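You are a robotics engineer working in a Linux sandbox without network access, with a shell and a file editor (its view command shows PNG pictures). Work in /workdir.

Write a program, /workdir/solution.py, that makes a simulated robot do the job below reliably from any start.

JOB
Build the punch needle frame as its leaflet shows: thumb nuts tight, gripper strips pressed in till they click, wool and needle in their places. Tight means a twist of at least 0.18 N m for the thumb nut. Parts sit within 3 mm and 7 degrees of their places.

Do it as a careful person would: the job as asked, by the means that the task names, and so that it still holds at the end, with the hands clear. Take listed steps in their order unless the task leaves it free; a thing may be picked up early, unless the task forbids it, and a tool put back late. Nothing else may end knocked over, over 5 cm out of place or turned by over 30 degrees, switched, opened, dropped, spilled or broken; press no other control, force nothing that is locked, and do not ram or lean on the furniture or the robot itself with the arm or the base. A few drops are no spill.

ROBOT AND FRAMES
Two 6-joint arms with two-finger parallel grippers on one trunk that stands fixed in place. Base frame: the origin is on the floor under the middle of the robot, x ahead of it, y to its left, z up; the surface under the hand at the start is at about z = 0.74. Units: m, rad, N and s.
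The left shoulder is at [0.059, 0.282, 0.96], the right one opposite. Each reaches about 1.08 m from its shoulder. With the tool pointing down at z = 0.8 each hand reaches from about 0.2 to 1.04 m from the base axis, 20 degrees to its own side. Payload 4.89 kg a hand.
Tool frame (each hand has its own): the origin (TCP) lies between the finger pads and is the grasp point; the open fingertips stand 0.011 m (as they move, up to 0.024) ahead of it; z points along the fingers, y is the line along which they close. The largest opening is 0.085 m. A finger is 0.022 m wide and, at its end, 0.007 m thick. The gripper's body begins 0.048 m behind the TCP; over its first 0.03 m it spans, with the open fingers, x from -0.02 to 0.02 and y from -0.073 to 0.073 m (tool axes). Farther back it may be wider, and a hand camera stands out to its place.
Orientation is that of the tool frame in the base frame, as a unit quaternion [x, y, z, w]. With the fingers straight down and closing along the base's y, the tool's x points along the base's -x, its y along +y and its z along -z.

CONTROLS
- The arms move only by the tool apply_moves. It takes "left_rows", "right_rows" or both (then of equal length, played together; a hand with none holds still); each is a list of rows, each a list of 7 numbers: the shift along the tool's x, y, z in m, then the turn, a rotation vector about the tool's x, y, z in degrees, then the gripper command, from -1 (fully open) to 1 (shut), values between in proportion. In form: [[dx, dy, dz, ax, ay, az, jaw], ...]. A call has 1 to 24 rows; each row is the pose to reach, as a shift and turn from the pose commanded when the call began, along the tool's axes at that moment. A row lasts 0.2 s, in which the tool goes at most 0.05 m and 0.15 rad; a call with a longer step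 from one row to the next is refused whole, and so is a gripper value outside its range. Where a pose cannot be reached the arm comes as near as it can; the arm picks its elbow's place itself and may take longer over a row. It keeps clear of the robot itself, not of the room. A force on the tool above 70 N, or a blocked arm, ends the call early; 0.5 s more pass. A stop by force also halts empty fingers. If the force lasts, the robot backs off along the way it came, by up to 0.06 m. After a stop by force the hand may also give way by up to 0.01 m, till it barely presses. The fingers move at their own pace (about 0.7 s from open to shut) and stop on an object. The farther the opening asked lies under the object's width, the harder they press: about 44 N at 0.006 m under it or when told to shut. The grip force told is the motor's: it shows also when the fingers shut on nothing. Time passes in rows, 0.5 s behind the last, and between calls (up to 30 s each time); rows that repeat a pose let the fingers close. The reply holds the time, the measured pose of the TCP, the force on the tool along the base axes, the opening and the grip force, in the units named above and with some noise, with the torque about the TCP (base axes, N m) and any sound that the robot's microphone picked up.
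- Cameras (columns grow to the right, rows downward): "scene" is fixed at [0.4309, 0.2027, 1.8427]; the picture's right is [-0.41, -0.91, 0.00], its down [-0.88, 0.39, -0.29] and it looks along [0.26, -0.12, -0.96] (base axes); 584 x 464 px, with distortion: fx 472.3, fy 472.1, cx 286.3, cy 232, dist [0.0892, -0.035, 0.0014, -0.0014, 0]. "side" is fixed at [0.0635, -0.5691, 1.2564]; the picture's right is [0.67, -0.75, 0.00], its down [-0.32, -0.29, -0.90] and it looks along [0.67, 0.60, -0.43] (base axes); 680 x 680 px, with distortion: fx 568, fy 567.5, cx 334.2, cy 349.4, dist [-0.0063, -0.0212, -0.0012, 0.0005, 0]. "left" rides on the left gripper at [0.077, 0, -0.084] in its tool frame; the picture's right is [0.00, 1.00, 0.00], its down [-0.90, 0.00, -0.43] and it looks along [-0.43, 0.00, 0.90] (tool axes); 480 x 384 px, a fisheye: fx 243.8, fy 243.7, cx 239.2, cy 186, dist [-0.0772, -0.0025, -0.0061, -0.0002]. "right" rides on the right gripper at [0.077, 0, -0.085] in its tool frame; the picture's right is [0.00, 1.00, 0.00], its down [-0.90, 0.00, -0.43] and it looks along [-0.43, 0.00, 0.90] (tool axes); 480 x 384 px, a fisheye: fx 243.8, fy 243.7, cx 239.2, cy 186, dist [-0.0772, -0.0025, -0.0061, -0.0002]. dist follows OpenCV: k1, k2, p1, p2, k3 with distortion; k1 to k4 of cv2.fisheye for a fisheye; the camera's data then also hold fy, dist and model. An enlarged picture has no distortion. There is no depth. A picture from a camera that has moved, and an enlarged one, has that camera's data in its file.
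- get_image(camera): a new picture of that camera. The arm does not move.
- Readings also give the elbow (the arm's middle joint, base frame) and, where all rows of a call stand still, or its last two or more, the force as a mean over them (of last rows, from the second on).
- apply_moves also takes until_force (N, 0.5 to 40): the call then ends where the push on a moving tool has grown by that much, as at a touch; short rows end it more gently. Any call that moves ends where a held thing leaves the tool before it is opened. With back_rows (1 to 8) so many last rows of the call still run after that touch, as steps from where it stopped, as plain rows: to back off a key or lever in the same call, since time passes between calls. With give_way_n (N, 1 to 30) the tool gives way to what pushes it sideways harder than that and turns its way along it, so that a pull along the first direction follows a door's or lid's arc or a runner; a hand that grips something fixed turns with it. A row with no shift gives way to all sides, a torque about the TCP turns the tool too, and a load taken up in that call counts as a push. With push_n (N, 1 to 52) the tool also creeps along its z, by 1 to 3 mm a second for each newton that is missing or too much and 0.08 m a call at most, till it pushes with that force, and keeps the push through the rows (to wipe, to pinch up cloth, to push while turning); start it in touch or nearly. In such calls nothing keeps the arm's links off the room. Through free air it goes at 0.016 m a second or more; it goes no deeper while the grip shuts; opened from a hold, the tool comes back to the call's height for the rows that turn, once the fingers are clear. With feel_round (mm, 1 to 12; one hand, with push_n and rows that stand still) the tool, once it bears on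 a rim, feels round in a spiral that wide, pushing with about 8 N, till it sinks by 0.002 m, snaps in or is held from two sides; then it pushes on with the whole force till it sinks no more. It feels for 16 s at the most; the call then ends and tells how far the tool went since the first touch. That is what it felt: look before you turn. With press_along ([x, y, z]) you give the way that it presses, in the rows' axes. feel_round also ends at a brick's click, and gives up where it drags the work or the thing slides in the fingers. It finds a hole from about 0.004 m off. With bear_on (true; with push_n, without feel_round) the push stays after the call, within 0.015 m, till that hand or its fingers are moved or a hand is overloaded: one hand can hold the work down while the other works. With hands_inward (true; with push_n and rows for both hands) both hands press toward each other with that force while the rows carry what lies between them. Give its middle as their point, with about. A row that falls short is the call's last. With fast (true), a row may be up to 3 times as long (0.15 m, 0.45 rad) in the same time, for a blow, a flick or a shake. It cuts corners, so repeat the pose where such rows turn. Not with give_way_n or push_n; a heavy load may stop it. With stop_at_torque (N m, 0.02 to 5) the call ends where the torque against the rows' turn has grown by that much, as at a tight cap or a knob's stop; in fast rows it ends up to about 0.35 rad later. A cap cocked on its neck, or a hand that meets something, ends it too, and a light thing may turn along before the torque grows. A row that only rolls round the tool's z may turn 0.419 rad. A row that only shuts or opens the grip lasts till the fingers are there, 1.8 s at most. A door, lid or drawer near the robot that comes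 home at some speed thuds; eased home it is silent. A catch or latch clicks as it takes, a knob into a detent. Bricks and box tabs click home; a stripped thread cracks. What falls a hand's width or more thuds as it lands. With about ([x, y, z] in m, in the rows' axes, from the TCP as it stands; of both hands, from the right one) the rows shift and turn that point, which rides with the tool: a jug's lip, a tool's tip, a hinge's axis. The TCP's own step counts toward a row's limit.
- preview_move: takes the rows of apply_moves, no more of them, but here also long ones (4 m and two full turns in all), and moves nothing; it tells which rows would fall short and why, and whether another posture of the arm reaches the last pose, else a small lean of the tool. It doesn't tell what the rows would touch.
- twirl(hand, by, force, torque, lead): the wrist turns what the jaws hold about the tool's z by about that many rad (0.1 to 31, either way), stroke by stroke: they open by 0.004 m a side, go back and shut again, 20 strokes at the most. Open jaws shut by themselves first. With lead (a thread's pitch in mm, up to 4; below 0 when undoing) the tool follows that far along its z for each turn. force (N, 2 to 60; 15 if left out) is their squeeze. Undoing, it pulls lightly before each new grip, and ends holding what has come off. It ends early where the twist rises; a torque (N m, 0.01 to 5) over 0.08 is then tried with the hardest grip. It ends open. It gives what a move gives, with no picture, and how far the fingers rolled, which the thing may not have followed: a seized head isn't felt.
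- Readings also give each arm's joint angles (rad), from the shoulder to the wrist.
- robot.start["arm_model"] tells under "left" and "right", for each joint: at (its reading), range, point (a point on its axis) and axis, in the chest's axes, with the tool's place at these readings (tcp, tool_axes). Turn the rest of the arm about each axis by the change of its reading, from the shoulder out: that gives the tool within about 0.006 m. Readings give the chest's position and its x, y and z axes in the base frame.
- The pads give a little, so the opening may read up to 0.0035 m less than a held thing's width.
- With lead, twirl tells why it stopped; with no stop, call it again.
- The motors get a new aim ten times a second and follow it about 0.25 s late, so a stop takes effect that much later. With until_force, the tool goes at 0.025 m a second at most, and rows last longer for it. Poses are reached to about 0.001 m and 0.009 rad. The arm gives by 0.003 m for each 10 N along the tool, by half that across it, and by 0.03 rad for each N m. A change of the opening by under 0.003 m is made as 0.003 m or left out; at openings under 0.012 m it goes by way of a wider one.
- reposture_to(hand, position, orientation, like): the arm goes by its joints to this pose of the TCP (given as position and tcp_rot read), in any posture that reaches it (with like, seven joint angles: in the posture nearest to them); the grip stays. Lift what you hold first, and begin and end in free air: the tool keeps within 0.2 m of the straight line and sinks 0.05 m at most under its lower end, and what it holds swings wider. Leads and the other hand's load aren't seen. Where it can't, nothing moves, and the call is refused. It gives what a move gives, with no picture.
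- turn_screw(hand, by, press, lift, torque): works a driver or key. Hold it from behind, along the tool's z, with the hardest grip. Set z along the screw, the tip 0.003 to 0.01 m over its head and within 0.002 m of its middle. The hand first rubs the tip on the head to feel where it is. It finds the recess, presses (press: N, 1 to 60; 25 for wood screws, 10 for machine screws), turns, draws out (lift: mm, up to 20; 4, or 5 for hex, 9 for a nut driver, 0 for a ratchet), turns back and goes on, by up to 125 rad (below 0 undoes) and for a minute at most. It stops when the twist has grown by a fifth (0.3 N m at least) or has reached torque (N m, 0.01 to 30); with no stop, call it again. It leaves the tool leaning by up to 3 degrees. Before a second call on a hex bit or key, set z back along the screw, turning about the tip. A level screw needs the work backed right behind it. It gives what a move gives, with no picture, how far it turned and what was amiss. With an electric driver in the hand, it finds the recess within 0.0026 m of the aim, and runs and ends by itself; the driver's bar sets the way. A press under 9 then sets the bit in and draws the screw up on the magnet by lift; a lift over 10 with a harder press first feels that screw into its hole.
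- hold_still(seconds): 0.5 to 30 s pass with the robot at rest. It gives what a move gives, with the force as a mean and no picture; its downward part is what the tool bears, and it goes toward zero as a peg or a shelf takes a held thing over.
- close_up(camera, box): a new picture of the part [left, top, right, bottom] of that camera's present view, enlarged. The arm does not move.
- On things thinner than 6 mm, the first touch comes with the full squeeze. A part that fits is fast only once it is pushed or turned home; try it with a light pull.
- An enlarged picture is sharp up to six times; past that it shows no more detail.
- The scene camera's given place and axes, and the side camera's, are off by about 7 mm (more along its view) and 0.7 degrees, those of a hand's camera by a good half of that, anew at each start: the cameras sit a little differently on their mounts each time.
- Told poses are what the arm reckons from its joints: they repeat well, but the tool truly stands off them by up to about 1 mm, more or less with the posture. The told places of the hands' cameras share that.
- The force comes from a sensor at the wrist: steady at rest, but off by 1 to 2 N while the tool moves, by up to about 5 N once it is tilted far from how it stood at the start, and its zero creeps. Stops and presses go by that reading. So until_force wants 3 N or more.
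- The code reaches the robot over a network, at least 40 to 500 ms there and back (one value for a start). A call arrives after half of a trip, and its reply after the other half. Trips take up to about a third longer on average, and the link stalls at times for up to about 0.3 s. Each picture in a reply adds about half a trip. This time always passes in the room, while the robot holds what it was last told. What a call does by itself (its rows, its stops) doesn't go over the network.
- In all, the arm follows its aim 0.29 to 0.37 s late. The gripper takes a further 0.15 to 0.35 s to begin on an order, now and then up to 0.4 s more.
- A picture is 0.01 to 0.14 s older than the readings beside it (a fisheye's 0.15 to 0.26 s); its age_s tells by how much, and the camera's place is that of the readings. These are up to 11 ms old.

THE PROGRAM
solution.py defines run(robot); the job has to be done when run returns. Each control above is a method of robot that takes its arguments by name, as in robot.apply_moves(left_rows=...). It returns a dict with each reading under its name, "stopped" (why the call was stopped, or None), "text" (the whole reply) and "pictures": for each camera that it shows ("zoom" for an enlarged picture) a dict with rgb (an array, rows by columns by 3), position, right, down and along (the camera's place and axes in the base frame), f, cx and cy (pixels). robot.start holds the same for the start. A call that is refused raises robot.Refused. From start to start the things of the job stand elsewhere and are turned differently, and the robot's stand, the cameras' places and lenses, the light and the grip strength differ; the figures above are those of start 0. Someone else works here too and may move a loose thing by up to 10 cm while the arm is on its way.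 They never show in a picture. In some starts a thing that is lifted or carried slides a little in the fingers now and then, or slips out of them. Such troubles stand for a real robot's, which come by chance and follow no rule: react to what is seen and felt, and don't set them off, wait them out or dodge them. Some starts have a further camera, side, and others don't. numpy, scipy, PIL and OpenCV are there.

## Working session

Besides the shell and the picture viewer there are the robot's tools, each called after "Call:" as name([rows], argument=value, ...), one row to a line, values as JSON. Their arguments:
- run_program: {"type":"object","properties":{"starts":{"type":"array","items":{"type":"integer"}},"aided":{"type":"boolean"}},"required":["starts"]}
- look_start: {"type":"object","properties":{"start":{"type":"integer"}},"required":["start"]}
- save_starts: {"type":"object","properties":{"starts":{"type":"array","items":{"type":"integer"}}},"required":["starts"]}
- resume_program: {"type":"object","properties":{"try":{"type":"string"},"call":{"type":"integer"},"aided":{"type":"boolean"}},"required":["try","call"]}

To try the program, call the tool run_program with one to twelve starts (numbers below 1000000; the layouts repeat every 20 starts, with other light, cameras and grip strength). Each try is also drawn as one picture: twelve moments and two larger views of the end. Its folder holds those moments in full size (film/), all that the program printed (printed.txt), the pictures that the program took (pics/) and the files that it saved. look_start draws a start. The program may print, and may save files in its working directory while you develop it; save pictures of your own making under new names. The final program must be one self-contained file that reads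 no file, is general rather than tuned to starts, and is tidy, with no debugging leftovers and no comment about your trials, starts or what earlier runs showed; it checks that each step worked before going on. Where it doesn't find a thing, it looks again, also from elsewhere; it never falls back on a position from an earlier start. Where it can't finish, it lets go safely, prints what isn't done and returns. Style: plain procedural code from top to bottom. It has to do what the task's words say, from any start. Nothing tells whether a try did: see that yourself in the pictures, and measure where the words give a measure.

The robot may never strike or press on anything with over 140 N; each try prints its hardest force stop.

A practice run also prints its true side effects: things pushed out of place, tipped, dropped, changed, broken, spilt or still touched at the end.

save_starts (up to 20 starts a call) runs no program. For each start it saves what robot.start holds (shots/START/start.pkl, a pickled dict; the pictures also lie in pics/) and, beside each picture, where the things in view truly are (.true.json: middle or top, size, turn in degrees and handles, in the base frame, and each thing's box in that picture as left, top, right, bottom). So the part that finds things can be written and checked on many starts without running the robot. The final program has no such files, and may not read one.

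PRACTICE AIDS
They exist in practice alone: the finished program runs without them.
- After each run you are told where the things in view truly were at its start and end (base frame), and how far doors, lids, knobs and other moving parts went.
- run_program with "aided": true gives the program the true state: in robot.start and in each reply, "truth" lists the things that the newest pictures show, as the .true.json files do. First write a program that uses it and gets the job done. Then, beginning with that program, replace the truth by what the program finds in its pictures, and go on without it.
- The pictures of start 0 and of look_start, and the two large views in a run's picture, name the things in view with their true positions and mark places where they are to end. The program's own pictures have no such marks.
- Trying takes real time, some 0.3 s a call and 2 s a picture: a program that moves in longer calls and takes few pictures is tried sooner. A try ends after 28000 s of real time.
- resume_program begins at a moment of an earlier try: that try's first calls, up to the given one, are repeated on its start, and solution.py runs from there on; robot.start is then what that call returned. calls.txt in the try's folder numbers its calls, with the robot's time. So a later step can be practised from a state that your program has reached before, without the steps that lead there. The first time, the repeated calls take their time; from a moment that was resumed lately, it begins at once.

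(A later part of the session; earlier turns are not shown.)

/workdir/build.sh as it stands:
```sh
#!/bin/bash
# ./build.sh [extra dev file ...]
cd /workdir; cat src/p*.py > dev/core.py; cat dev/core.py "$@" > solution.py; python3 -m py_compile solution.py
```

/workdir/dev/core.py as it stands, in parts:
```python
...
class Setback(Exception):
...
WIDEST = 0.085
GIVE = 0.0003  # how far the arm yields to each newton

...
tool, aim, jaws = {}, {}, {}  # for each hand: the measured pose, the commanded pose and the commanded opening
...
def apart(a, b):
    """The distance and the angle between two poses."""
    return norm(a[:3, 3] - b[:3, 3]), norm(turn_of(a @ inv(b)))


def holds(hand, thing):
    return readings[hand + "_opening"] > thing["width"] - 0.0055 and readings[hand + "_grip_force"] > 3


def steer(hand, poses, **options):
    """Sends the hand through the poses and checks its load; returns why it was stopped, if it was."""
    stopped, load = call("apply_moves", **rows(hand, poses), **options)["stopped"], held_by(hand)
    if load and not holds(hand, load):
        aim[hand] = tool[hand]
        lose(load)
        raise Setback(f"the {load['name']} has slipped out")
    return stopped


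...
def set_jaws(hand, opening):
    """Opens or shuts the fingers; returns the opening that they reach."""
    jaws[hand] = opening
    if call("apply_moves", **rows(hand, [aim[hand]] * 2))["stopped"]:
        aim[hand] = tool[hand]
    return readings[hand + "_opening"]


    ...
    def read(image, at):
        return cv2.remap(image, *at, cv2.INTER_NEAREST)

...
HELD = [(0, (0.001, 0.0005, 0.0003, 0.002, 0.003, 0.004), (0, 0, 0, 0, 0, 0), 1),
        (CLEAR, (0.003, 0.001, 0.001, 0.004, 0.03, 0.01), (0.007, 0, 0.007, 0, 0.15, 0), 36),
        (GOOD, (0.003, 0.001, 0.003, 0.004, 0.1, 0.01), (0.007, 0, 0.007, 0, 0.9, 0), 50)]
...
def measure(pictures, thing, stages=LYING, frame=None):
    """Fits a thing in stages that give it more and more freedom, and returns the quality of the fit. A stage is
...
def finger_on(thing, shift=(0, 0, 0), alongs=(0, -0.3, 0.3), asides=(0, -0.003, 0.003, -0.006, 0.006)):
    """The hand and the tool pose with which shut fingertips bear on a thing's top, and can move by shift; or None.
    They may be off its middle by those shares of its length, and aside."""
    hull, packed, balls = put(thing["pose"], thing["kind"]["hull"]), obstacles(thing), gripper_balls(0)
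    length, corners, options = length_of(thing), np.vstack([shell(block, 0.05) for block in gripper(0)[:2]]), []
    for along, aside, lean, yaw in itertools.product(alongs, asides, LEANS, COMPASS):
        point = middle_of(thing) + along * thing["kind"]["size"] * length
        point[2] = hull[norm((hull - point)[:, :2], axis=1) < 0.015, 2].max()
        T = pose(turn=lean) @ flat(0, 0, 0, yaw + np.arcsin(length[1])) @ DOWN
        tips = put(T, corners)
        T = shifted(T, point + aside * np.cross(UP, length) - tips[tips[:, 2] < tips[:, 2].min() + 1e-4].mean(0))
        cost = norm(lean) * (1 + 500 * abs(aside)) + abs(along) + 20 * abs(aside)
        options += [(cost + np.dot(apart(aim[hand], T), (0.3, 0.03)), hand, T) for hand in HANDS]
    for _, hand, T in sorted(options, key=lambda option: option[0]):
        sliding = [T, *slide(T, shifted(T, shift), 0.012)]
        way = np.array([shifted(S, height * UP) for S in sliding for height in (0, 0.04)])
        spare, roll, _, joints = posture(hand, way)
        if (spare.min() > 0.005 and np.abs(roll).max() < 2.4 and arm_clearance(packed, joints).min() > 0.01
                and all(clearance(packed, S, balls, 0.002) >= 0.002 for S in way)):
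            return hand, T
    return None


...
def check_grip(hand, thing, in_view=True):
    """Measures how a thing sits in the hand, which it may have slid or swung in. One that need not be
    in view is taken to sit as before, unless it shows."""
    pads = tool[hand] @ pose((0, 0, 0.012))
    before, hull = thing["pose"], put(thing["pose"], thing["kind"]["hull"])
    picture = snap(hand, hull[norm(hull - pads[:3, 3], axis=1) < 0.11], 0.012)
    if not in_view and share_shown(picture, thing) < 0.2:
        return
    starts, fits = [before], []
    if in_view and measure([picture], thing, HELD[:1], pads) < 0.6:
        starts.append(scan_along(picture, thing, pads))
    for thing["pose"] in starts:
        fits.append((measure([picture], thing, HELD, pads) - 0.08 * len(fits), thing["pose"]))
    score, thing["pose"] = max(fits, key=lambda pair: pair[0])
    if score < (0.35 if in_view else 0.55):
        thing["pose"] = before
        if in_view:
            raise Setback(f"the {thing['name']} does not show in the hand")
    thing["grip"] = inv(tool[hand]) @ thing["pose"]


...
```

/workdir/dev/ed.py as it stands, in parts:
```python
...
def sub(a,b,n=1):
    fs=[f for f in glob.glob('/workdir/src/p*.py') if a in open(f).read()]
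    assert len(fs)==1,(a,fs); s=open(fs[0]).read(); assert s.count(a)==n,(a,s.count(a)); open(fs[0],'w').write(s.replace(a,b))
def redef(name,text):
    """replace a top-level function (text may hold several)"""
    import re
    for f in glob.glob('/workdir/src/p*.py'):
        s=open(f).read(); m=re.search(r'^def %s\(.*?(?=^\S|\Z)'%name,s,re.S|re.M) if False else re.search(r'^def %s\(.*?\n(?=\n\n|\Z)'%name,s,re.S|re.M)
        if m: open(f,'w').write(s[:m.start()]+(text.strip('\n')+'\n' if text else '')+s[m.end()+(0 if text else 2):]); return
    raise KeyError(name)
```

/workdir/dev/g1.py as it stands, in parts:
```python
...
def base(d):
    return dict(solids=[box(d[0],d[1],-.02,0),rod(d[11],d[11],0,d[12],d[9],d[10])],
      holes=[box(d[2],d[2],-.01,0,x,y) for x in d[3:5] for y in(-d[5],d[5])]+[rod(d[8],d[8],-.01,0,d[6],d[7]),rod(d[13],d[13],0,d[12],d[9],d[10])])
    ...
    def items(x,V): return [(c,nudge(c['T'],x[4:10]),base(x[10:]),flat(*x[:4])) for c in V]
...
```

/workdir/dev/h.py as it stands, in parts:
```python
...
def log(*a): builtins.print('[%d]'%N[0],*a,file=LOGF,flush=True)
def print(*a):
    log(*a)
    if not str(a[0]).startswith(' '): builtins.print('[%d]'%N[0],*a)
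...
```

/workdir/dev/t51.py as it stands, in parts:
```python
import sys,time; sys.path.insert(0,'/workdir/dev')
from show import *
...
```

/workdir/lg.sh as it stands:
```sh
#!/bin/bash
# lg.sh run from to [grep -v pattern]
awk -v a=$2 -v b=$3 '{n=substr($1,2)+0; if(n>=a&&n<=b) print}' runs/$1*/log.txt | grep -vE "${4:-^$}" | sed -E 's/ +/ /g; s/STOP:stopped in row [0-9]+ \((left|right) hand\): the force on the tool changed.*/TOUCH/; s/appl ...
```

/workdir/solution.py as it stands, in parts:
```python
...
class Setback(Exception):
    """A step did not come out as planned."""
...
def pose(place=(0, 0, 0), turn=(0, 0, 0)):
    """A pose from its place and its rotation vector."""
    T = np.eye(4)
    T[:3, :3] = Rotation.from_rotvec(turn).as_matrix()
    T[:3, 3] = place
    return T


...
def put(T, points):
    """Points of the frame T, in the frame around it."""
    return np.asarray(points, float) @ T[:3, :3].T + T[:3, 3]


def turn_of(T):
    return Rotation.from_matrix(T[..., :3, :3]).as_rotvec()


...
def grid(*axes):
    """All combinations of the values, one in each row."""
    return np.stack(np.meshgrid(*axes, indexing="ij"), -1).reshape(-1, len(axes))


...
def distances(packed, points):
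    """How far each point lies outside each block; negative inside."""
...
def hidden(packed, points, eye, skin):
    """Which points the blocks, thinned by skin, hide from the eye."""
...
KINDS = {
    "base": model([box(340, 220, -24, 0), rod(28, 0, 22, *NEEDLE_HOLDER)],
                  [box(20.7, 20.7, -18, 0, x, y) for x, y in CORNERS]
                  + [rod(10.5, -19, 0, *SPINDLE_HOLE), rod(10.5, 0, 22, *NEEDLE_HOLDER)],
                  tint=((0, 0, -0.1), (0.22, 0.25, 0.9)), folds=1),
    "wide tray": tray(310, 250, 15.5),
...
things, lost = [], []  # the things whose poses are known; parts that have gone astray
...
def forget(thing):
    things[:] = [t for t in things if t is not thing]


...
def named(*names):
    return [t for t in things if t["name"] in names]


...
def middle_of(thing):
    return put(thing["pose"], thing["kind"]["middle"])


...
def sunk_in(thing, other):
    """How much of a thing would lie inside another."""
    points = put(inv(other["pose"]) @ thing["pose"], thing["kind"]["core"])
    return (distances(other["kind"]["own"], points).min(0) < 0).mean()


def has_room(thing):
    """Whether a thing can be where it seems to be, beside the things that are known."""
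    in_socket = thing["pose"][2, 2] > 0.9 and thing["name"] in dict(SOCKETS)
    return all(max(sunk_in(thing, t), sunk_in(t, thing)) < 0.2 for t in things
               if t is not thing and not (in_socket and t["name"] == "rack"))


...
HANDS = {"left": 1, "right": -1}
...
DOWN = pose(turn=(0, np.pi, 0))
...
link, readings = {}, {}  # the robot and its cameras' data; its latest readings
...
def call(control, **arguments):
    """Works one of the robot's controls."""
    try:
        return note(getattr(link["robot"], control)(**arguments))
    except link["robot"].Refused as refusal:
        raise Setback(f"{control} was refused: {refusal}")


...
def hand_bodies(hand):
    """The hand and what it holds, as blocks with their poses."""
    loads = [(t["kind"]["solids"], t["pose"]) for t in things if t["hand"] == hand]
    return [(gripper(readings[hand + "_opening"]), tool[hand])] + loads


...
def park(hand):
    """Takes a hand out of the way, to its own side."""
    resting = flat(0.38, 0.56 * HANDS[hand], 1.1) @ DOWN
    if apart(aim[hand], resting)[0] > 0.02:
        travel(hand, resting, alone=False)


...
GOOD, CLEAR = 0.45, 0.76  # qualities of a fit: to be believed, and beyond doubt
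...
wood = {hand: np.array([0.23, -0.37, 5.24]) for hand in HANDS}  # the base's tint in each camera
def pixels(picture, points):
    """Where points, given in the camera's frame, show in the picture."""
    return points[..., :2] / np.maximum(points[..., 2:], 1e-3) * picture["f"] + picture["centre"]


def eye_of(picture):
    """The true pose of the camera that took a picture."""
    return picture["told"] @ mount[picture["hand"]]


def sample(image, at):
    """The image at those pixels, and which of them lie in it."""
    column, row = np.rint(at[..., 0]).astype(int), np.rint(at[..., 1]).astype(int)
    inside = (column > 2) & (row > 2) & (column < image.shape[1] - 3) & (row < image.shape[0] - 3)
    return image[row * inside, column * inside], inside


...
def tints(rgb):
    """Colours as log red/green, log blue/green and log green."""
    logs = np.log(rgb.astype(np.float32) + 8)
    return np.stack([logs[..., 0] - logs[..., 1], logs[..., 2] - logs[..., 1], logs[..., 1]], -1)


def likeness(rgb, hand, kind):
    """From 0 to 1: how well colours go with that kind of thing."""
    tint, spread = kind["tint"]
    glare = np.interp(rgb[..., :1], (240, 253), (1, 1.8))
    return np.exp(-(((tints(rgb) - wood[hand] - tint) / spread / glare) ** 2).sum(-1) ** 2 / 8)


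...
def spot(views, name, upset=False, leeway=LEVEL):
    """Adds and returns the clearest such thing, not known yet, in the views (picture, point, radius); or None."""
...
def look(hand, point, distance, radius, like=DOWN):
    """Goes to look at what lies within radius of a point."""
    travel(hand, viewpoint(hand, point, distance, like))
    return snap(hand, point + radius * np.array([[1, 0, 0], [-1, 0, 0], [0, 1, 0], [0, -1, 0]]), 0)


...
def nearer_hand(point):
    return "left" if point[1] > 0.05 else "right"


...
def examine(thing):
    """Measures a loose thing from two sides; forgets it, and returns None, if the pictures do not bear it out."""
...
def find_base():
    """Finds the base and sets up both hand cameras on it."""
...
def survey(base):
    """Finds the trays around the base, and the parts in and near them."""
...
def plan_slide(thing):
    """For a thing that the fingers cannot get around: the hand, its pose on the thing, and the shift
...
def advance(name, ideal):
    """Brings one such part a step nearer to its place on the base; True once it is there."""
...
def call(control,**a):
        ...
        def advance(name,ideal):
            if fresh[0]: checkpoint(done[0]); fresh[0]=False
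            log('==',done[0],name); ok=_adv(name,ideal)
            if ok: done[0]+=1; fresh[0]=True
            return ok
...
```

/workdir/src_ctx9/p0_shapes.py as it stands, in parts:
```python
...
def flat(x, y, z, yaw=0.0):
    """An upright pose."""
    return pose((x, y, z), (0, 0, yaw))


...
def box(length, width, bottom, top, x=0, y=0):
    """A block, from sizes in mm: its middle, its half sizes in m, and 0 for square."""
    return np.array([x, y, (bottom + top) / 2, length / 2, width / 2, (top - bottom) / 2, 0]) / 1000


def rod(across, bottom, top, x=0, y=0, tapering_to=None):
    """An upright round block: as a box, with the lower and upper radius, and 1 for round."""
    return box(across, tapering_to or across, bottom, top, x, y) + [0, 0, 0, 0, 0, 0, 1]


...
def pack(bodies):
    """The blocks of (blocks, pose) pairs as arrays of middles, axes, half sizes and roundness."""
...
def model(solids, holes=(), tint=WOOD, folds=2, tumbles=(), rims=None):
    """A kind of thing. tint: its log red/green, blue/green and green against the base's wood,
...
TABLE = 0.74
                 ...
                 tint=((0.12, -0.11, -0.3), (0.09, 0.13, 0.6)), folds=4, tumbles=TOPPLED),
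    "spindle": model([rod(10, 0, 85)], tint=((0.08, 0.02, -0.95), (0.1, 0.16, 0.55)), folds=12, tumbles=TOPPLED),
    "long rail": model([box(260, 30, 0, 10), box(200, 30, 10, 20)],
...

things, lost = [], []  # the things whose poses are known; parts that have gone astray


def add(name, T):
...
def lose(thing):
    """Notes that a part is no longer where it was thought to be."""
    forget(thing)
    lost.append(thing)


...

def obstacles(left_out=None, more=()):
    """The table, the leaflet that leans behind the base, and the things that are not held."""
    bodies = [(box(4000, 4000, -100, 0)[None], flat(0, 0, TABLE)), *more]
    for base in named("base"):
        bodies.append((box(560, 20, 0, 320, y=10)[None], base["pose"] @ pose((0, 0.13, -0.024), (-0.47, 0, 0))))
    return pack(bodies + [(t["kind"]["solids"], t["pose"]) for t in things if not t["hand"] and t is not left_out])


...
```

View /tmp/s.png

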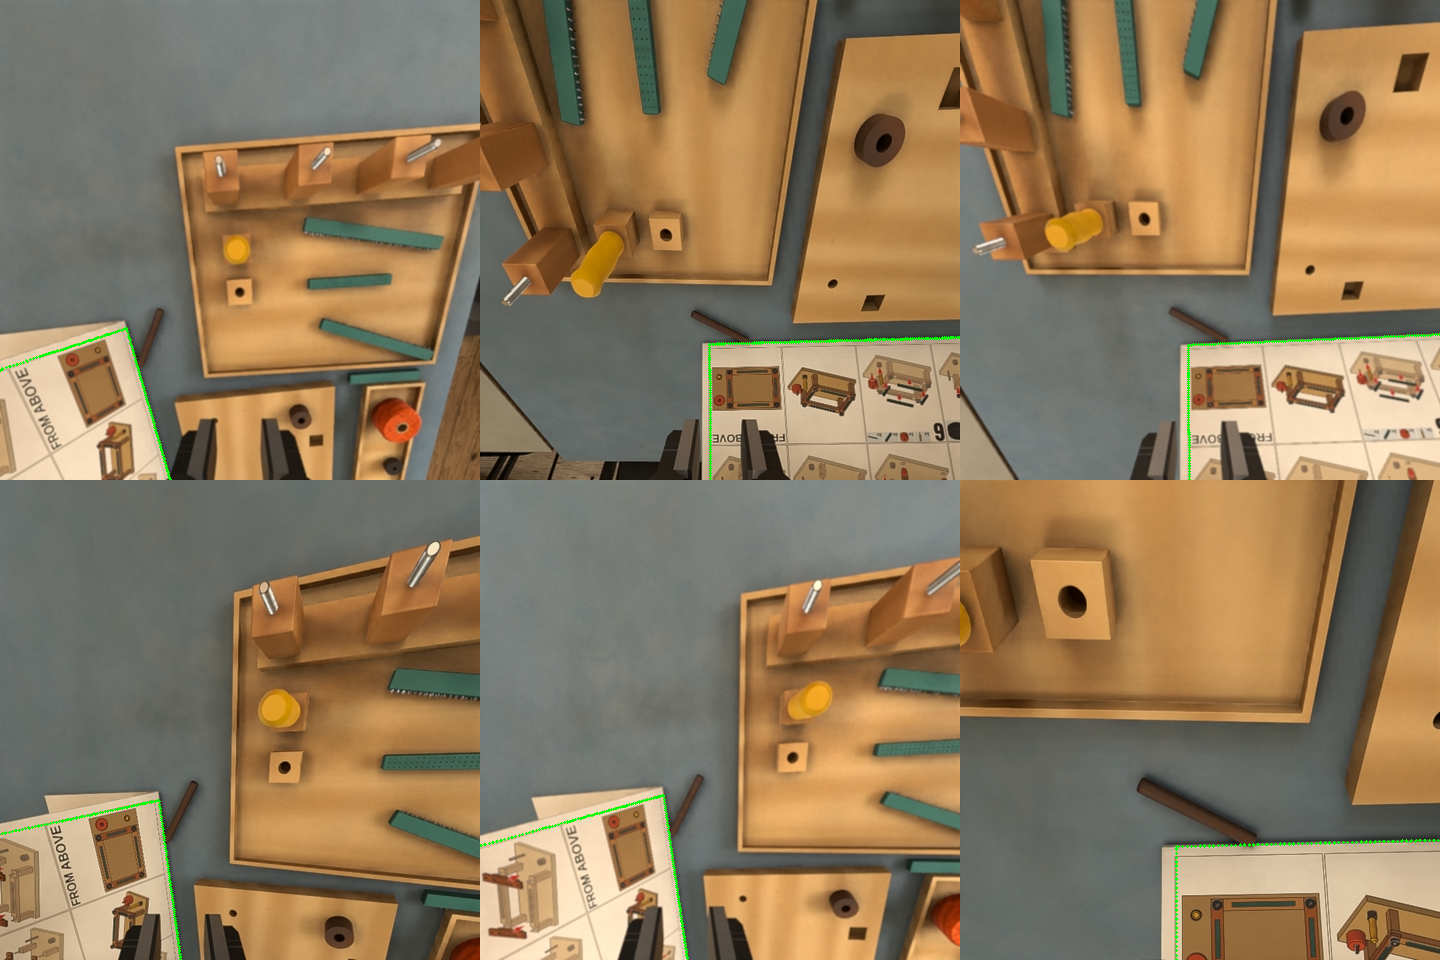

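```bash
cd /workdir; python3 - <<'E'
import glob,re,collections
for f in sorted(glob.glob('runs/029*/log.txt')):
    L=open(f).read().split('\n'); by=collections.defaultdict(list)
    for l in L:
        m=re.match(r'\[(\d+)\]',l)
        if m: by[int(m[1])].append(l)
    for n,ls in by.items():
        if any('scan_along' in l for l in ls):
            g=[re.sub(r' +',' ',l) for l in ls if 'fit check_grip' in l]
            name=re.search(r'check_grip ([a-z ]+) ',g[0])[1]
            print(f[9:17],n,name,[(re.search(r' (\d\.\d\d) d',x)[1],re.search(r'at (\[.*\])',x)[1]) for x in g])
E
W=150 ./lg.sh 029_start108 338 440 "no clear way|cannot be put|scan_along|trim" | head -50
```

```text
start108 314 short rail [('0.59', '[779.7 0.3 891. ]'), ('0.59', '[779.7 0.3 891. ]'), ('0.78', '[780.8 0.4 892.2]'), ('0.93', '[818.9 11.7 864.5]')]
start108 338 short rail [('0.57', '[779.3 0.6 889.5]'), ('0.57', '[779.3 0.6 889.5]'), ('0.78', '[781.7 0.8 891.4]'), ('0.86', '[748.8 -9.3 914.9]')]
start108 355 short rail [('0.56', '[777. 1.1 882.3]'), ('0.56', '[777. 1.1 882.3]'), ('0.76', '[778.3 1. 886.4]'), ('0.87', '[747.9 -8.2 908.6]')]
start108 397 short rail [('0.37', '[628.7 41.4 901.1]'), ('0.37', '[628.7 41.4 901.1]'), ('0.87', '[628.7 43.9 901.7]'), ('0.52', '[634.1 41. 870.2]'), ('0.60', '[633.9 40.5 871.2]')]
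start108 407 short rail [('0.30', '[629.1 44.8 900.2]'), ('0.30', '[629.1 44.8 900.2]'), ('0.71', '[627.9 45.9 900.4]'), ('0.70', '[634.3 44. 863. ]'), ('0.69', '[634.2 44. 863.1]')]
start108 733 long strip [('0.12', '[ 730.2 -227.1 797. ]'), ('0.12', '[ 730.2 -227.1 797. ]'), ('0.93', '[ 730.3 -226.1 797.1]'), ('0.95', '[ 730.3 -226.1 797.1]')]
start121 73 leg [('0.54', '[ 810.3 -245. 800.3]'), ('0.54', '[ 810.3 -245. 800.3]'), ('0.85', '[ 810.2 -244.7 800.9]'), ('0.84', '[ 811.3 -248.2 800.1]')]
start121 105 leg [('0.32', '[843.3 77.4 783.8]'), ('0.32', '[843.3 77.4 783.8]'), ('0.77', '[842.3 77.4 782.8]'), ('0.86', '[843. 77.4 781.4]')]
start121 132 leg [('0.37', '[ 667.5 -262. 800.3]'), ('0.37', '[ 667.5 -262. 800.3]'), ('0.48', '[ 666.3 -248.1 792.5]'), ('0.80', '[ 668.4 -263.7 780.1]')]
start121 135 leg [('0.58', '[672.9 308.5 784.1]'), ('0.58', '[672.9 308.5 784.1]'), ('0.79', '[673.1 308.2 783.5]'), ('0.80', '[673.7 308.4 782.5]')]
start121 283 short rail [('0.53', '[757. 307.5 882.6]'), ('0.53', '[757. 307.5 882.6]'), ('0.83', '[757.2 307.4 881.9]'), ('0.84', '[757.3 307.4 881.9]')]
start121 710 short strip [('0.50', '[757.2 308.1 891.4]'), ('0.50', '[757.2 308.1 891.4]'), ('0.86', '[756.5 308.1 890.8]'), ('0.73', '[757.1 308.1 890.8]'), ('0.85', '[756.6 308.2 890.4]')]
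start124 45 spindle [('0.45', '[ 734.7 -293.5 799. ]'), ('0.45', '[ 734.7 -293.5 799. ]'), ('0.76', '[ 735.5 -294.7 799. ]'), ('0.92', '[ 733.7 -292. 805.5]')]
start125 107 leg [('0.46', '[ 613. -305.1 799.7]'), ('0.46', '[ 613. -305.1 799.7]'), ('0.51', '[ 610.7 -305.5 805.2]'), ('0.51', '[ 610.1 -305.8 807.4]'), ('0.58', '[ 612.3 -305.8 803.8]')]
start125 110 leg [('0.51', '[716.5 25.2 784.2]'), ('0.51', '[716.5 25.2 784.2]'), ('0.60', '[716.5 25.2 784.2]'), ('0.60', '[715.2 25.2 787.6]'), ('0.60', '[715.1 25.2 788.2]')]
start125 172 leg [('0.58', '[ 469.9 -323.4 800.4]'), ('0.58', '[ 469.9 -323.4 800.4]'), ('0.59', '[ 469.1 -323.6 802.7]'), ('0.60', '[ 467.2 -324.1 807.9]'), ('0.60', '[ 467.3 -324.1 807.8]')]
start125 844 needle [('0.45', '[ 669.5 -243.6 800.1]'), ('0.45', '[ 669.5 -243.6 800.1]'), ('0.81', '[ 670.3 -242.8 800.9]'), ('0.63', '[ 669.1 -243.5 800.5]'), ('0.88', '[ 668.5 -242.9 800.5]')]
start126 80 leg [('0.50', '[851.9 308.8 783.9]'), ('0.50', '[851.9 308.8 783.9]'), ('0.82', '[851.8 308.8 782.4]'), ('0.92', '[853.1 308.9 781.4]')]
start126 152 leg [('0.36', '[ 704.2 -241.8 798.9]'), ('0.36', '[ 704.2 -241.8 798.9]'), ('0.83', '[ 704.1 -246.1 799.8]'), ('0.71', '[ 704. -245.4 801.4]'), ('0.84', '[ 703.9 -245.8 800.8]')]
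start128 636 long strip [('0.51', '[ 733.2 -267. 796.1]'), ('0.51', '[ 733.2 -267. 796.1]'), ('0.94', '[ 732.6 -266.9 796. ]'), ('0.95', '[ 732.5 -266.9 796. ]')]
start128 790 needle [('0.44', '[ 866.8 -345.4 800.4]'), ('0.44', '[ 866.8 -345.4 800.4]'), ('0.89', '[ 866.1 -345.2 800.2]'), ('0.85', '[ 866.4 -345.2 800.5]')]
start130 688 long strip [('0.43', '[672.3 43.8 901.4]'), ('0.43', '[672.3 43.8 901.4]'), ('0.85', '[671.2 43.9 900.4]'), ('0.80', '[671.2 44. 900.4]')]
start130 743 short strip [('0.54', '[790.1 252.8 891.4]'), ('0.54', '[790.1 252.8 891.4]'), ('0.97', '[789.3 252.9 891.2]'), ('0.97', '[789.4 252.9 891.1]')]
start130 793 short strip [('0.56', '[655.6 48.1 887.8]'), ('0.56', '[655.6 48.1 887.8]'), ('0.87', '[655.6 48.9 888.1]'), ('0.82', '[655.7 48.9 888.1]')]
start131 46 spindle [('0.22', '[ 714. -102.8 799.5]'), ('0.22', '[ 714. -102.8 799.5]'), ('0.80', '[ 715.7 -102.4 799.4]'), ('0.85', '[ 715.3 -101.7 801. ]')]
start131 109 leg [('0.54', '[776.7 123.9 784.3]'), ('0.54', '[776.7 123.9 784.3]'), ('0.64', '[777. 124.1 784. ]'), ('0.56', '[777.5 124. 782.4]'), ('0.64', '[777. 124.2 784. ]')]
start131 138 leg [('0.40', '[ 587.3 -210.3 799.7]'), ('0.40', '[ 587.3 -210.3 799.7]'), ('0.78', '[ 585.4 -209.5 799.4]'), ('0.68', '[ 586. -209.5 798. ]'), ('0.78', '[ 585.8 -209.5 798.2]')]
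start131 387 nut [('0.28', '[510.8 172.8 796.2]'), ('0.28', '[510.8 172.8 796.2]'), ('0.86', '[510.7 174.2 796. ]'), ('0.86', '[510.1 174.4 796.8]')]
start131 459 nut [('0.27', '[453.6 322.3 789.8]'), ('0.27', '[453.6 322.3 789.8]'), ('0.82', '[454. 323.9 789.4]'), ('0.83', '[452.9 324. 790.6]')]
start131 555 nut [('0.28', '[500.5 259. 795.8]'), ('0.28', '[500.5 259. 795.8]'), ('0.83', '[500.6 260.5 795.6]'), ('0.84', '[499.9 260.6 796.4]')]
start131 630 long strip [('0.54', '[774.2 239.2 891.2]'), ('0.54', '[774.2 239.2 891.2]'), ('0.81', '[774.2 240.7 891.1]'), ('0.81', '[774.2 240.7 891. ]')]
start131 815 needle [('0.31', '[ 718.3 -146.3 800. ]'), ('0.31', '[ 718.3 -146.3 800. ]'), ('0.93', '[ 717.7 -144.9 799.5]'), ('0.68', '[ 719.5 -146.3 795.5]'), ('0.84', '[ 719.4 -146.1 797.6]')]
start132 320 leg [('0.53', '[ 753. -198.7 799.9]'), ('0.53', '[ 753. -198.7 799.9]'), ('0.69', '[ 752.5 -198.2 800.2]'), ('0.63', '[ 751.4 -197.9 802.2]'), ('0.68', '[ 752.6 -198. 801. ]')]
start132 322 leg [('0.55', '[887.8 127.6 784.5]'), ('0.55', '[887.8 127.6 784.5]'), ('0.82', '[888.1 127.7 783.3]'), ('0.90', '[888.8 127.8 781.9]')]
start132 350 leg [('0.51', '[ 681.1 -197. 799.6]'), ('0.51', '[ 681.1 -197. 799.6]'), ('0.69', '[ 680.7 -196.4 800.1]'), ('0.66', '[ 681.4 -196.4 798.2]'), ('0.80', '[ 681.6 -196.3 797.5]')]
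[338] fit check_grip short rail 0.57 d [-1.4 0.1 -0.1] [0 0 0] at [779.3 0.6 889.5] 
[338] fit check_grip short rail 0.57 d [-1.4 0.1 -0.1] [0 0 0] at [779.3 0.6 889.5] 
[338] fit check_grip short rail 0.78 d [-3.1 -0.1 -0.6] [ -1 -27 8] at [781.7 0.8 891.4] 
[338] fit check_grip short rail 0.86 d [-0. -0. 0.] [0 0 1] at [748.8 -9.3 914.9] 
[342] fit check_base base 0.91 d [-0.3 -0.2 1.7] [ 0 -1 0] at [789. 12.7 765.7] 
[345] fit relocate wide tray 0.96 d [0. 0. 0.2] [0 0 0] at [ 762.5 -322.4 740.8] 
[347] fit relocate narrow tray 1.00 d [ 0. 0. -0.1] [0 0 0] at [609.2 8.5 739.7] 
[351] fit relocate wide tray 1.00 d [0. 0. 0.1] [0 0 0] at [743. 382.9 740.5] 
[355] fit check_grip short rail 0.56 d [-0.2 0. -0. ] [ 0 -1 0] at [777. 1.1 882.3] 
[355] fit check_grip short rail 0.56 d [-0.2 0. -0. ] [ 0 -1 0] at [777. 1.1 882.3] 
[355] fit check_grip short rail 0.76 d [-2.9 0.1 -3.2] [ 0 -25 -2] at [778.3 1. 886.4] 
[355] fit check_grip short rail 0.87 d [-0. 0. 0.] [0 0 0] at [747.9 -8.2 908.6] 
[356] fit check_base base 0.88 d [ 0.2 -2.6 -0.3] [0 0 6] at [789.2 10.1 763.7] 
[359] . right {'until_force': 5.0} p [762.5 -7. 862.2] F [0.7, 0.3, 0.3] M [0.13, -0.34, 0.05] w 30.1 g 36 TOUCH
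[360] fit check_grip short rail 0.85 d [-1.7 0. -0.1] [ 0 -2 0] at [779.2 -1.4 855.4] 
[361] . right {'push_n': 10, 'feel_round': 3} p [761.4 -5.9 859.8] F [1.9, 0.3, 5.4] M [0.06, -0.13, -0.15] w 30.1 g 35 the right tool went since the 
[363] . right {'until_force': 5.0} p [760.9 -5.1 860. ] F [0.9, -0.6, 0.8] M [0.13, -0.1, 0.02] w 30.1 g 35 TOUCH
[364] fit check_grip short rail 0.65 d [-1.6 -0. -0.1] [ 0 -2 0] at [778.9 1. 853.7] 
[364] fit check_grip short rail 0.72 d [ 7.3 -0. 1.8] [ 0 38 0] at [773.1 -0.1 849.4] 
[365] . right {'push_n': 10, 'feel_round': 3} p [761.5 -4.6 859. ] F [0.5, 1.5, 5.3] M [0.28, -0.27, 0.1] w 30.1 g 35 the right tool went since the fi
[367] . right {'until_force': 5.0} p [761.7 -4.4 859.2] F [0.8, -0.1, 0.5] M [0.16, -0.18, 0.04] w 30.1 g 35 TOUCH
[368] fit check_grip short rail 0.83 d [-1.9 -0. -0.1] [ 0 -2 0] at [775.6 0.9 849.3] 
[368] lower short rail 17.9 -> 15.7
[369] . right {'until_force': 8} p [761.1 -5. 882.1] F [0.1, 0.4, -2.4] M [0.03, -0.08, -0.01] w 30.1 g 35 
[372] . right {'until_force': 5.0} p [657. 346.2 840. ] F [0.3, 0.3, -2.1] M [0.03, -0.04, 0.01] w 30.1 g 35 TOUCH
[374] == 8 short rail
[382] fit examine short rail 0.90 d [-0.2 0.1 0.9] [0 0 1] at [682.7 359.6 771.4] 
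[382] plan short rail right pass cost 2.74 lean 42 open 42 grasp [-17.8 0. -7.2] 2s
[387] fit take_hold short rail 0.76 d [ 0.4 -2.2 -0.3] [0 0 6] at [683.1 357.4 771.1] 
[391] . right {'until_force': 5.0} p [700.6 362.8 777.4] F [0.0, -0.2, -0.8] M [0.11, -0.14, 0.03] w 42.5 g 0 
[392] closed w 30.1 g 31 [0.6, 0.0, -0.7]
[393] . right {'until_force': 8} p [699.7 362.7 826.8] F [0.4, 0.0, -3.0] M [0.13, -0.27, 0.01] w 30.1 g 31 
[394] fit check_grip short rail 0.68 d [-0.7 -0. 0.1] [0 0 0] at [683.1 357.3 820.9] 
[394] fit check_grip short rail 0.68 d [-0.7 -0. 0.1] [0 0 0] at [683.1 357.3 820.9] 
[394] fit check_grip short rail 0.84 d [-0.5 -0. 0.5] [ 0 -1 -2] at [683.7 357.5 820.9] 
[397] fit check_grip short rail 0.37 d [ 0.2 0. -0. ] [0 0 0] at [628.7 41.4 901.1] 
[397] fit check_grip short rail 0.37 d [ 0.2 0. -0. ] [0 0 0] at [628.7 41.4 901.1] 
[397] fit check_grip short rail 0.87 d [1.9 0. 1.7] [ 0 -56 0] at [628.7 43.9 901.7] 
[397] fit check_grip short rail 0.52 d [ 0. -0. -0.1] [0 0 0] at [634.1 41. 870.2] 
[397] fit check_grip short rail 0.60 d [ 0.3 -0. -1.1] [0 1 1] at [633.9 40.5 871.2] 
[402] . left {'until_force': 5.0} p [626.8 65.8 911.8] F [0.0, 0.1, -0.6] M [-0.03, 0.01, 0.0] w 41.9 g 0 
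[403] closed w 30.1 g 31 [0.7, -0.2, -0.7]
[407] fit check_grip short rail 0.30 d [-1.8 0.2 -0.1] [0 1 0] at [629.1 44.8 900.2] 
[407] fit check_grip short rail 0.30 d [-1.8 0.2 -0.1] [0 1 0] at [629.1 44.8 900.2] 
[407] fit check_grip short rail 0.71 d [-2.2 1.3 -1.2] [ 0 -6 1] at [627.9 45.9 900.4] 
[407] fit check_grip short rail 0.70 d [-0. 0.1 -0. ] [0 0 0] at [634.3 44. 863. ] 
[407] fit check_grip short rail 0.69 d [ 0.1 0.1 -0.1] [0 0 0] at [634.2 44. 863.1] 
[410] fit check_grip short rail 0.71 d [ 0.9 -0.2 0.1] [0 1 0] at [781.6 155.8 882.3] 
[410] fit check_grip short rail 0.71 d [ 0.9 -0.2 0.1] [0 1 0] at [781.6 155.8 882.3] 
[410] fit check_grip short rail 0.78 d [ 0.3 -0.1 0.1] [0 4 2] at [781.4 155.7 882. ] 
```

```bash
cd /workdir; cat dev/ed.py; cat > /tmp/e.py <<'E'
import sys; sys.path.insert(0,'/workdir/dev')
from ed import *
sub("GIVE = 0.0003 ","GIVE = 0.00045 ")
sub('''    if load and not holds(hand, load):
        aim[hand] = tool[hand]
        lose(load)
''','''    if load and not holds(hand, load):
        aim[hand] = tool[hand]
        set_jaws(hand, jaws[hand])  # a stop by force may merely have halted the fingers
    if load and not holds(hand, load):
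        lose(load)
''')
sub('''        fits.append((measure([picture], thing, HELD, pads) - 0.08 * len(fits), thing["pose"]))
''','''        doubt = 0.06 * len(fits) + 2.5 * apart(thing["pose"], before)[0]
        fits.append((measure([picture], thing, HELD, pads) - doubt, thing["pose"]))
''')
sub('''< 0.015, 2].max()''','''< 0.015, 2].max(initial=TABLE)''')
sub('''    "spindle": model([rod(10, 0, 85)], tint=((0.08, 0.02, -0.95), (0.1, 0.16, 0.55)),''','''    "spindle": model([rod(10, 0, 85)], tint=((0.03, 0.14, -0.95), (0.13, 0.22, 0.55)),''')
sub('''things, lost = [], []  # the things whose poses are known; parts that have gone astray
''','''things, lost = [], []  # the things whose poses are known; parts that have gone astray
furniture = [(box(4000, 4000, -100, 0)[None], flat(0, 0, TABLE))]  # the table, and the leaflet once it is found
''')
redef("obstacles",'''def obstacles(left_out=None, more=()):
    """The furniture and the things that are not held."""
    bodies = [(t["kind"]["solids"], t["pose"]) for t in things if not t["hand"] and t is not left_out]
    return pack([*furniture, *more, *bodies])
''')
E
grep -n "def add" -A8 src/p0_shapes.py
```

```text
import glob
def sub(a,b,n=1):
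    fs=[f for f in glob.glob('/workdir/src/p*.py') if a in open(f).read()]
    assert len(fs)==1,(a,fs); s=open(fs[0]).read(); assert s.count(a)==n,(a,s.count(a)); open(fs[0],'w').write(s.replace(a,b))
def redef(name,text):
    """replace a top-level function (text may hold several)"""
    import re
    for f in glob.glob('/workdir/src/p*.py'):
        s=open(f).read(); m=re.search(r'^def %s\(.*?(?=^\S|\Z)'%name,s,re.S|re.M) if False else re.search(r'^def %s\(.*?\n(?=\n\n|\Z)'%name,s,re.S|re.M)
        if m: open(f,'w').write(s[:m.start()]+(text.strip('\n')+'\n' if text else '')+s[m.end()+(0 if text else 2):]); return
    raise KeyError(name)
251:def add(name, T):
252-    """A new thing. hand and grip tell who holds it and how, origin where it was taken from; seat is
253-    its pose on the base once it is mounted, ideal the pose that it is meant to have there.
254-    A stray is an unclear find of a search, and may be a mistake as long as it has not been held."""
255-    things.append(dict(name=name, kind=KINDS[name], pose=T, hand=None, grip=None, seat=None, ideal=None,
256-                       origin=T, trouble=0, stray=False))
257-    return things[-1]
258-
259-
```

```bash
cd /workdir; python3 - <<'E'
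s=open('/tmp/e.py').read()
s=s.replace('''furniture = [(box(4000, 4000, -100, 0)[None], flat(0, 0, TABLE))]  # the table, and the leaflet once it is found''','''furniture = {"table": (box(4000, 4000, -100, 0)[None], flat(0, 0, TABLE))}  # and the leaflet, once it is found''')
s=s.replace("pack([*furniture, *more","pack([*furniture.values(), *more")
s+='''
sub("""    return all(max(sunk_in(thing, t), sunk_in(t, thing)) < 0.2 for t in things
               if t is not thing and not (in_socket and t["name"] == "rack"))
""","""    others = [t for t in things if t is not thing and not (in_socket and t["name"] == "rack")]
    return (distances(pack(furniture.values()), middle_of(thing)[None]).min() > -0.003
            and all(max(sunk_in(thing, t), sunk_in(t, thing)) < 0.2 for t in others))
""")
sub("""def likeness(rgb, hand, kind):
    \\"\\"\\"From 0 to 1: how well colours go with that kind of thing.\\"\\"\\"
    tint, spread = kind["tint"]
    glare = np.interp(rgb[..., :1], (240, 253), (1, 1.8))
    return np.exp(-(((tints(rgb) - wood[hand] - tint) / spread / glare) ** 2).sum(-1) ** 2 / 8)
""","""def likeness(rgb, hand, kind, lenience=1.0):
    \\"\\"\\"From 0 to 1: how well colours go with that kind of thing.\\"\\"\\"
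    tint, spread = kind["tint"]
    spread = spread * lenience * np.interp(rgb[..., :1], (240, 253), (1, 1.8))
    return np.exp(-(((tints(rgb) - wood[hand] - tint) / spread) ** 2).sum(-1) ** 2 / 8)
""")
sub("""    An upset thing may lie on any side, and on top of others; a long one may lean on them.\\"\\"\\"""","""    An upset thing may lie on any side, and on top of others; a long one may lean on them.
    In a narrow search for it, colours that are somewhat off will do.\\"\\"\\"""")
sub("""    alike = np.float32(likeness(small, picture["hand"], kind)) * free
""","""    somewhat = 0.6 * likeness(small, picture["hand"], kind, 1.8) * (upset and radius < 0.15)
    alike = np.float32(np.maximum(likeness(small, picture["hand"], kind), somewhat)) * free
""")
redef("hunt",\'\'\'
def overview():
    """The fixed camera's picture of the table, with both hands out of the way."""
    for hand in HANDS:
        with suppress(Setback):
            park(hand)
    height, width = link["cameras"]["scene"]["rgb"].shape[:2]
    shot = call("close_up", camera="scene", box=[0, 0, width, height])["pictures"]["zoom"]
    return dict(shot, smooth=cv2.GaussianBlur(np.float32(shot["rgb"]), (0, 0), 1))


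def changes():
    """The places, likeliest first, where something has turned up on the table since the last overview that was kept."""
    before, now = link["overview"], overview()
    differs = np.uint8(norm(now["smooth"] - before["smooth"], axis=2) > 15)
    count, blots, _, centres = cv2.connectedComponentsWithStats(cv2.dilate(differs, np.ones((5, 5))))
    detail = [norm(np.gradient(shot["smooth"], axis=(0, 1)), axis=(0, 3)) for shot in (before, now)]
    gained = np.bincount(blots.ravel(), (detail[1] - detail[0]).ravel())
    rays = np.c_[(centres - [now["cx"], now["cy"]]) / now["f"], np.ones(count)]
    rays = rays @ [now["right"], now["down"], now["along"]]
    points = now["position"] + rays / rays[:, 2:] * (TABLE + 0.02 - now["position"][2])
    on_table = (np.abs(points - named("base")[0]["pose"][:3, 3])[:, :2] < (0.33, 0.75)).all(1)
    on_table &= ~hidden(pack(hand_bodies("left") + hand_bodies("right")), points, now["position"], -0.02)
    return [points[k] for k in np.argsort(-gained) if k > 0 and gained[k] > 150 and on_table[k]][:3]


def hunt(name, hint, everywhere):
    """Searches for such a thing from two sides: where something has turned up, then near the hint or all over
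    the table. A find that is not clear counts only if no better one is made. None if there is none."""
    centre, size, signs, finds = named("base")[0]["pose"][:3, 3], KINDS[name]["size"], changes(), []
    points = grid(centre[0] + np.array([-0.24, 0.02]), centre[1] + np.arange(-2, 3) * 0.27, [TABLE])
    points = [np.r_[hint[:2], TABLE], *points[np.argsort(norm(points - hint, axis=1))][:None if everywhere else 2]]
    narrow = 0.05 + size / 3
    for places, distance, radius in ((signs, 0.27 + size / 2, narrow), (points, 0.38, 0.19)):
        for yaw, point in itertools.product((0, 1.5), places):
            with suppress(Setback):
                picture = look(nearer_hand(point), point, distance, 0.55 * distance, flat(0, 0, 0, yaw) @ DOWN)
                thing = spot([(picture, point, radius)], name, upset=True)
                if thing and examine(thing):
                    forget(thing)
                    backed = any(norm((middle_of(thing) - sign)[:2]) < narrow for sign in signs)
                    merit = thing["quality"] + 0.2 * backed
                    finds += [dict(thing, merit=merit, stray=merit < 0.85)] * has_room(thing)
            if finds and finds[-1]["quality"] > CLEAR:
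                break
        if any(thing["merit"] > CLEAR for thing in finds):
            break
    things.extend(sorted(finds, key=lambda thing: thing["merit"])[-1:])
    return things[-1] if finds else None


def lean_leaflet(foot, width):
    """Takes the leaflet to lean back from that pose on the table."""
    furniture["leaflet"] = box(width, 200, 0, 320, y=100)[None], foot @ pose(turn=(-0.47, 0, 0))


def find_leaflet(base):
    """Finds the leaflet's foot behind the base, as the clearest step from mat to paper that is of its length."""
    point, feet = put(base["pose"], (0, 0.17, -0.024)), []
    picture = look(nearer_hand(point), point, 0.45, 0.3)
    across_foot = grid(np.arange(-32, 33) / 100, (-0.003, 0.003), [0])
    for y, yaw in grid(np.arange(0.13, 0.24, 0.002), np.arange(-0.2, 0.2, 0.01)):
        foot = base["pose"] @ flat(0, y, -0.024, yaw)
        grey = sample(picture["smooth"], pixels(picture, put(inv(eye_of(picture)) @ foot, across_foot)))[0].mean(1)
        steps = np.convolve(np.clip(grey[1::2] - grey[::2], 0, 50), np.ones(42) / 42, "valid")
        feet.append((steps.max(), foot @ flat((steps.argmax() - 11.5) / 100, -0.007, 0)))
    step, foot = max(feet, key=lambda pair: pair[0])
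    if step > 30:
        lean_leaflet(foot, 480)
\'\'\')
sub("""turn_of(base["pose"])[2])
            try:
""","""turn_of(base["pose"])[2])
            lean_leaflet(base["pose"] @ flat(0, 0.13, -0.024), 560)
            try:
""")
sub("""                forget(base)
    raise Setback("the base was not found")""","""                forget(base)
                del furniture["leaflet"]
    raise Setback("the base was not found")""")
sub("""    survey(find_base())
""","""    base = find_base()
    with suppress(Setback):
        find_leaflet(base)
    survey(base)
    link["overview"] = overview()
""")
sub("""            if advance(name, ideal):
                continue
""","""            if advance(name, ideal):
                link["overview"] = overview()
                continue
""")
sub("""    way = plan_slide(thing)
    if way:
""","""    if thing["stray"]:
        raise Setback(f"what looks like a {thing['name']} cannot be taken")
    way = plan_slide(thing)
    if way:
""")
sub("link, readings = {}, {}  # the robot and its cameras' data; its latest readings","link, readings = {}, {}  # the robot, its cameras' data and the kept overview; its latest readings")
'''
open('/tmp/e.py','w').write(s)
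E
python3 /tmp/e.py && ./build.sh && awk 'length>120' solution.py; git -C /workdir status 2>/dev/null | head -1; grep -n "stray" src/*.py
```

```text
src/p0_shapes.py:248:things, lost = [], []  # the things whose poses are known; parts that have gone astray
src/p0_shapes.py:255:    A stray is an unclear find of a search, and may be a mistake as long as it has not been held."""
src/p0_shapes.py:257:                       origin=T, trouble=0, stray=False))
src/p2_see.py:571:                    finds += [dict(thing, merit=merit, stray=merit < 0.85)] * has_room(thing)
src/p4_job.py:10:    thing.update(hand=hand, grip=inv(grasp), width=width, seat=None, stray=False)
src/p4_job.py:71:    if thing["stray"]:
src/p4_job.py:456:        if found and part["stray"] and norm(middle_of(found) - middle_of(part)) < 0.01:
src/p4_job.py:462:        in_doubt = thing["stray"] and thing["trouble"] == 2
```

```bash
cd /workdir; grep -n -B8 -A3 "push_n': 7" runs/029_start132/log.txt | cut -c1-220; grep -h -B1 "push_n': 7" runs/02[4-9]*/log.txt | cut -c1-150 | head -60
```

```text
324-[544]     fit relocate wide tray 1.00 d [0.  0.  0.2] [0 0 0] at [ 716.  -114.1  740.8] 
325-[547]     fit relocate narrow tray 1.00 d [ 0.  -0.  -0.1] [0 0 0] at [610.8 209.8 739.7] 
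326-[549]     fit relocate wide tray 1.00 d [0.  0.  0.1] [0 0 0] at [728.9 531.4 740.4] 
327-[549] == 4 spindle
328-[553]     fit examine spindle 0.61 d [-0.1  0.1 -0.1] [0 0 0] at [644.7 125.7 753.8] 
329-[553]     fit examine spindle 0.61 d [ 0.  0. -0.] [6 0 1] at [644.7 125.7 754.1] 
330-[557]     trim [-0.5  0.2  0.2] [0.  2.  3.6] -> [ 0.2  0.1 -0.4] [0.  2.  3.6]
331-[558]      . apply_moves left {'until_force': 4} p [650.4  83.  779.9] F [-0.7, -0.7, 1.5] M [0.08, -0.07, 0.01] w 0.0 g 26 STOP:stopped in row 9 (left hand): the force on the tool changed by as much as was asked; th
332:[559]      . apply_moves left {'push_n': 7} p [642.8 201.4 780.1] F [-1.0, -4.9, 7.4] M [0.02, -0.06, 0.01] w 0.0 g 27  
333-[561] == 4 spindle
334-[565]     fit examine spindle 0.17 d [ 0.1 -0.3  0.3] [0 0 4] at [635.8 245.5 754.2] 
335-[565]     fit examine spindle 0.25 d [ 3.  -4.4 -0.1] [ 3 48 81] at [635.5 241.2 753.9] 
[60]      . apply_moves right {'until_force': 4} p [665.3  24.7 775.7] F [-0.3, -0.2, 1.5] M [0.06, -0.03, 0.02] w 0.0 g 32 STOP:stopped in row 8 (rig
[61]      . apply_moves right {'push_n': 7} p [606.9  24.9 775.9] F [2.7, 0.2, 7.4] M [0.12, 0.03, -0.01] w 0.0 g 33  
--
[356]      . apply_moves right {'until_force': 4} p [611.8 -74.7 789.7] F [1.8, 0.6, 0.4] M [-0.08, 0.2, 0.04] w 0.0 g 30 STOP:stopped in row 8 (right
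[357]      . apply_moves right {'push_n': 7} p [553.7 -84.2 789.7] F [4.1, -0.2, 5.3] M [0.02, 0.18, 0.02] w 0.0 g 30  
--
[788]      . apply_moves right {'until_force': 4} p [756.8 -69.2 781.7] F [0.0, -0.2, -0.2] M [0.02, 0.03, 0.01] w 0.0 g 36 STOP:stopped in row 8 (rig
[789]      . apply_moves right {'push_n': 7} p [761.4 -89.5 781.8] F [-0.4, 3.6, 6.8] M [-0.07, 0.05, -0.03] w 0.0 g 35  
--
[1036]      . apply_moves right {'until_force': 4} p [ 744.8 -239.   781.8] F [1.2, -0.1, -0.1] M [-0.01, 0.2, 0.0] w 0.0 g 35 STOP:stopped in row 8 (
[1037]      . apply_moves right {'push_n': 7} p [ 742.5 -230.9  781.7] F [-0.5, -2.9, 7.7] M [-0.07, 0.08, 0.0] w 0.0 g 35  
--
[1392]      . apply_moves right {'until_force': 4} p [826.4 -27.4 782.7] F [-1.6, -0.7, 0.9] M [0.07, -0.12, -0.01] w 0.0 g 34 STOP:stopped in row 8 (
[1393]      . apply_moves right {'push_n': 7} p [737.3 -33.3 782.9] F [3.3, 0.2, 5.9] M [-0.02, 0.15, -0.03] w 0.0 g 35  
--
[580]      . apply_moves right {'until_force': 4} p [664.8  24.7 775.9] F [-0.3, -0.1, 2.5] M [-0.02, -0.02, -0.01] w 0.0 g 31 STOP:stopped in row 8 (
[581]      . apply_moves right {'push_n': 7} p [606.2  24.9 775.9] F [2.8, 0.2, 6.8] M [-0.02, 0.08, -0.02] w 0.0 g 32  
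--
[623]      . apply_moves right {'until_force': 4} p [606.1   0.5 775.8] F [-0.2, -0.1, 2.3] M [-0.02, 0.0, -0.03] w 0.0 g 32 STOP:stopped in row 8 (ri
[624]      . apply_moves right {'push_n': 7} p [606.8  22.2 776. ] F [0.2, -2.5, 7.9] M [-0.1, 0.02, -0.03] w 0.0 g 32  
--
[477]      . apply_moves left {'until_force': 4} p [604.7 301.7 784.6] F [0.6, 0.1, 0.8] M [-0.07, -0.02, -0.01] w 0.0 g 26 STOP:stopped in row 8 (lef
[478]      . apply_moves left {'push_n': 7} p [585.6 310.5 784.6] F [3.6, -0.8, 6.0] M [-0.04, -0.04, -0.04] w 0.0 g 26  
--
[788]      . apply_moves left {'until_force': 4} p [620.7 182.  803.6] F [0.3, 0.1, 0.4] M [-0.03, 0.03, 0.03] w 0.0 g 25 STOP:stopped in row 8 (left 
[789]      . apply_moves left {'push_n': 7} p [621.1 176.9 803.4] F [-2.6, 3.1, 12.1] M [0.07, 0.15, 0.01] w 0.0 g 25  
--
[719]      . apply_moves right {'until_force': 4} p [625.   28.1 775.7] F [0.0, 0.8, 2.6] M [-0.12, -0.07, -0.01] w 0.0 g 34 STOP:stopped in row 9 (ri
[720]      . apply_moves right {'push_n': 7} p [566.5  28.8 775.8] F [2.2, 0.3, 6.7] M [-0.09, -0.01, -0.02] w 0.0 g 34  
--
[701]      . apply_moves right {'until_force': 4} p [630.3 -77.9 781.6] F [-1.0, 0.3, 1.9] M [-0.05, -0.14, 0.0] w 0.0 g 30 STOP:stopped in row 9 (rig
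[702]      . apply_moves right {'push_n': 7} p [640.2 -76.4 781.6] F [-3.8, 0.6, 7.7] M [-0.08, -0.1, -0.03] w 0.0 g 30  
--
[644]      . apply_moves right {'until_force': 4} p [ 515.  -113.7  782.3] F [0.5, 0.0, 0.0] M [0.01, 0.03, 0.03] w 0.0 g 25 STOP:stopped in row 9 (ri
[645]      . apply_moves right {'push_n': 7} p [ 515.  -122.3  782.4] F [0.2, 3.1, 7.6] M [0.03, 0.07, 0.04] w 0.0 g 24  
--
[681]      . apply_moves right {'until_force': 4} p [ 541.2 -139.   782.3] F [0.4, -0.5, 0.1] M [0.11, 0.02, 0.04] w 0.0 g 24 STOP:stopped in row 9 (r
[682]      . apply_moves right {'push_n': 7} p [ 542.2 -130.6  782.3] F [-0.2, -4.1, 6.8] M [0.09, 0.02, 0.06] w 0.0 g 24  
--
[635]      . apply_moves right {'until_force': 4} p [664.9  24.9 775.7] F [-0.2, 0.2, 2.2] M [-0.07, 0.04, 0.01] w 0.0 g 37 STOP:stopped in row 9 (rig
[636]      . apply_moves right {'push_n': 7} p [606.1  24.1 775.8] F [2.9, 0.2, 5.8] M [-0.02, 0.15, 0.0] w 0.0 g 36  
--
[558]      . apply_moves left {'until_force': 4} p [650.4  83.  779.9] F [-0.7, -0.7, 1.5] M [0.08, -0.07, 0.01] w 0.0 g 26 STOP:stopped in row 9 (lef
[559]      . apply_moves left {'push_n': 7} p [642.8 201.4 780.1] F [-1.0, -4.9, 7.4] M [0.02, -0.06, 0.01] w 0.0 g 27  
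```

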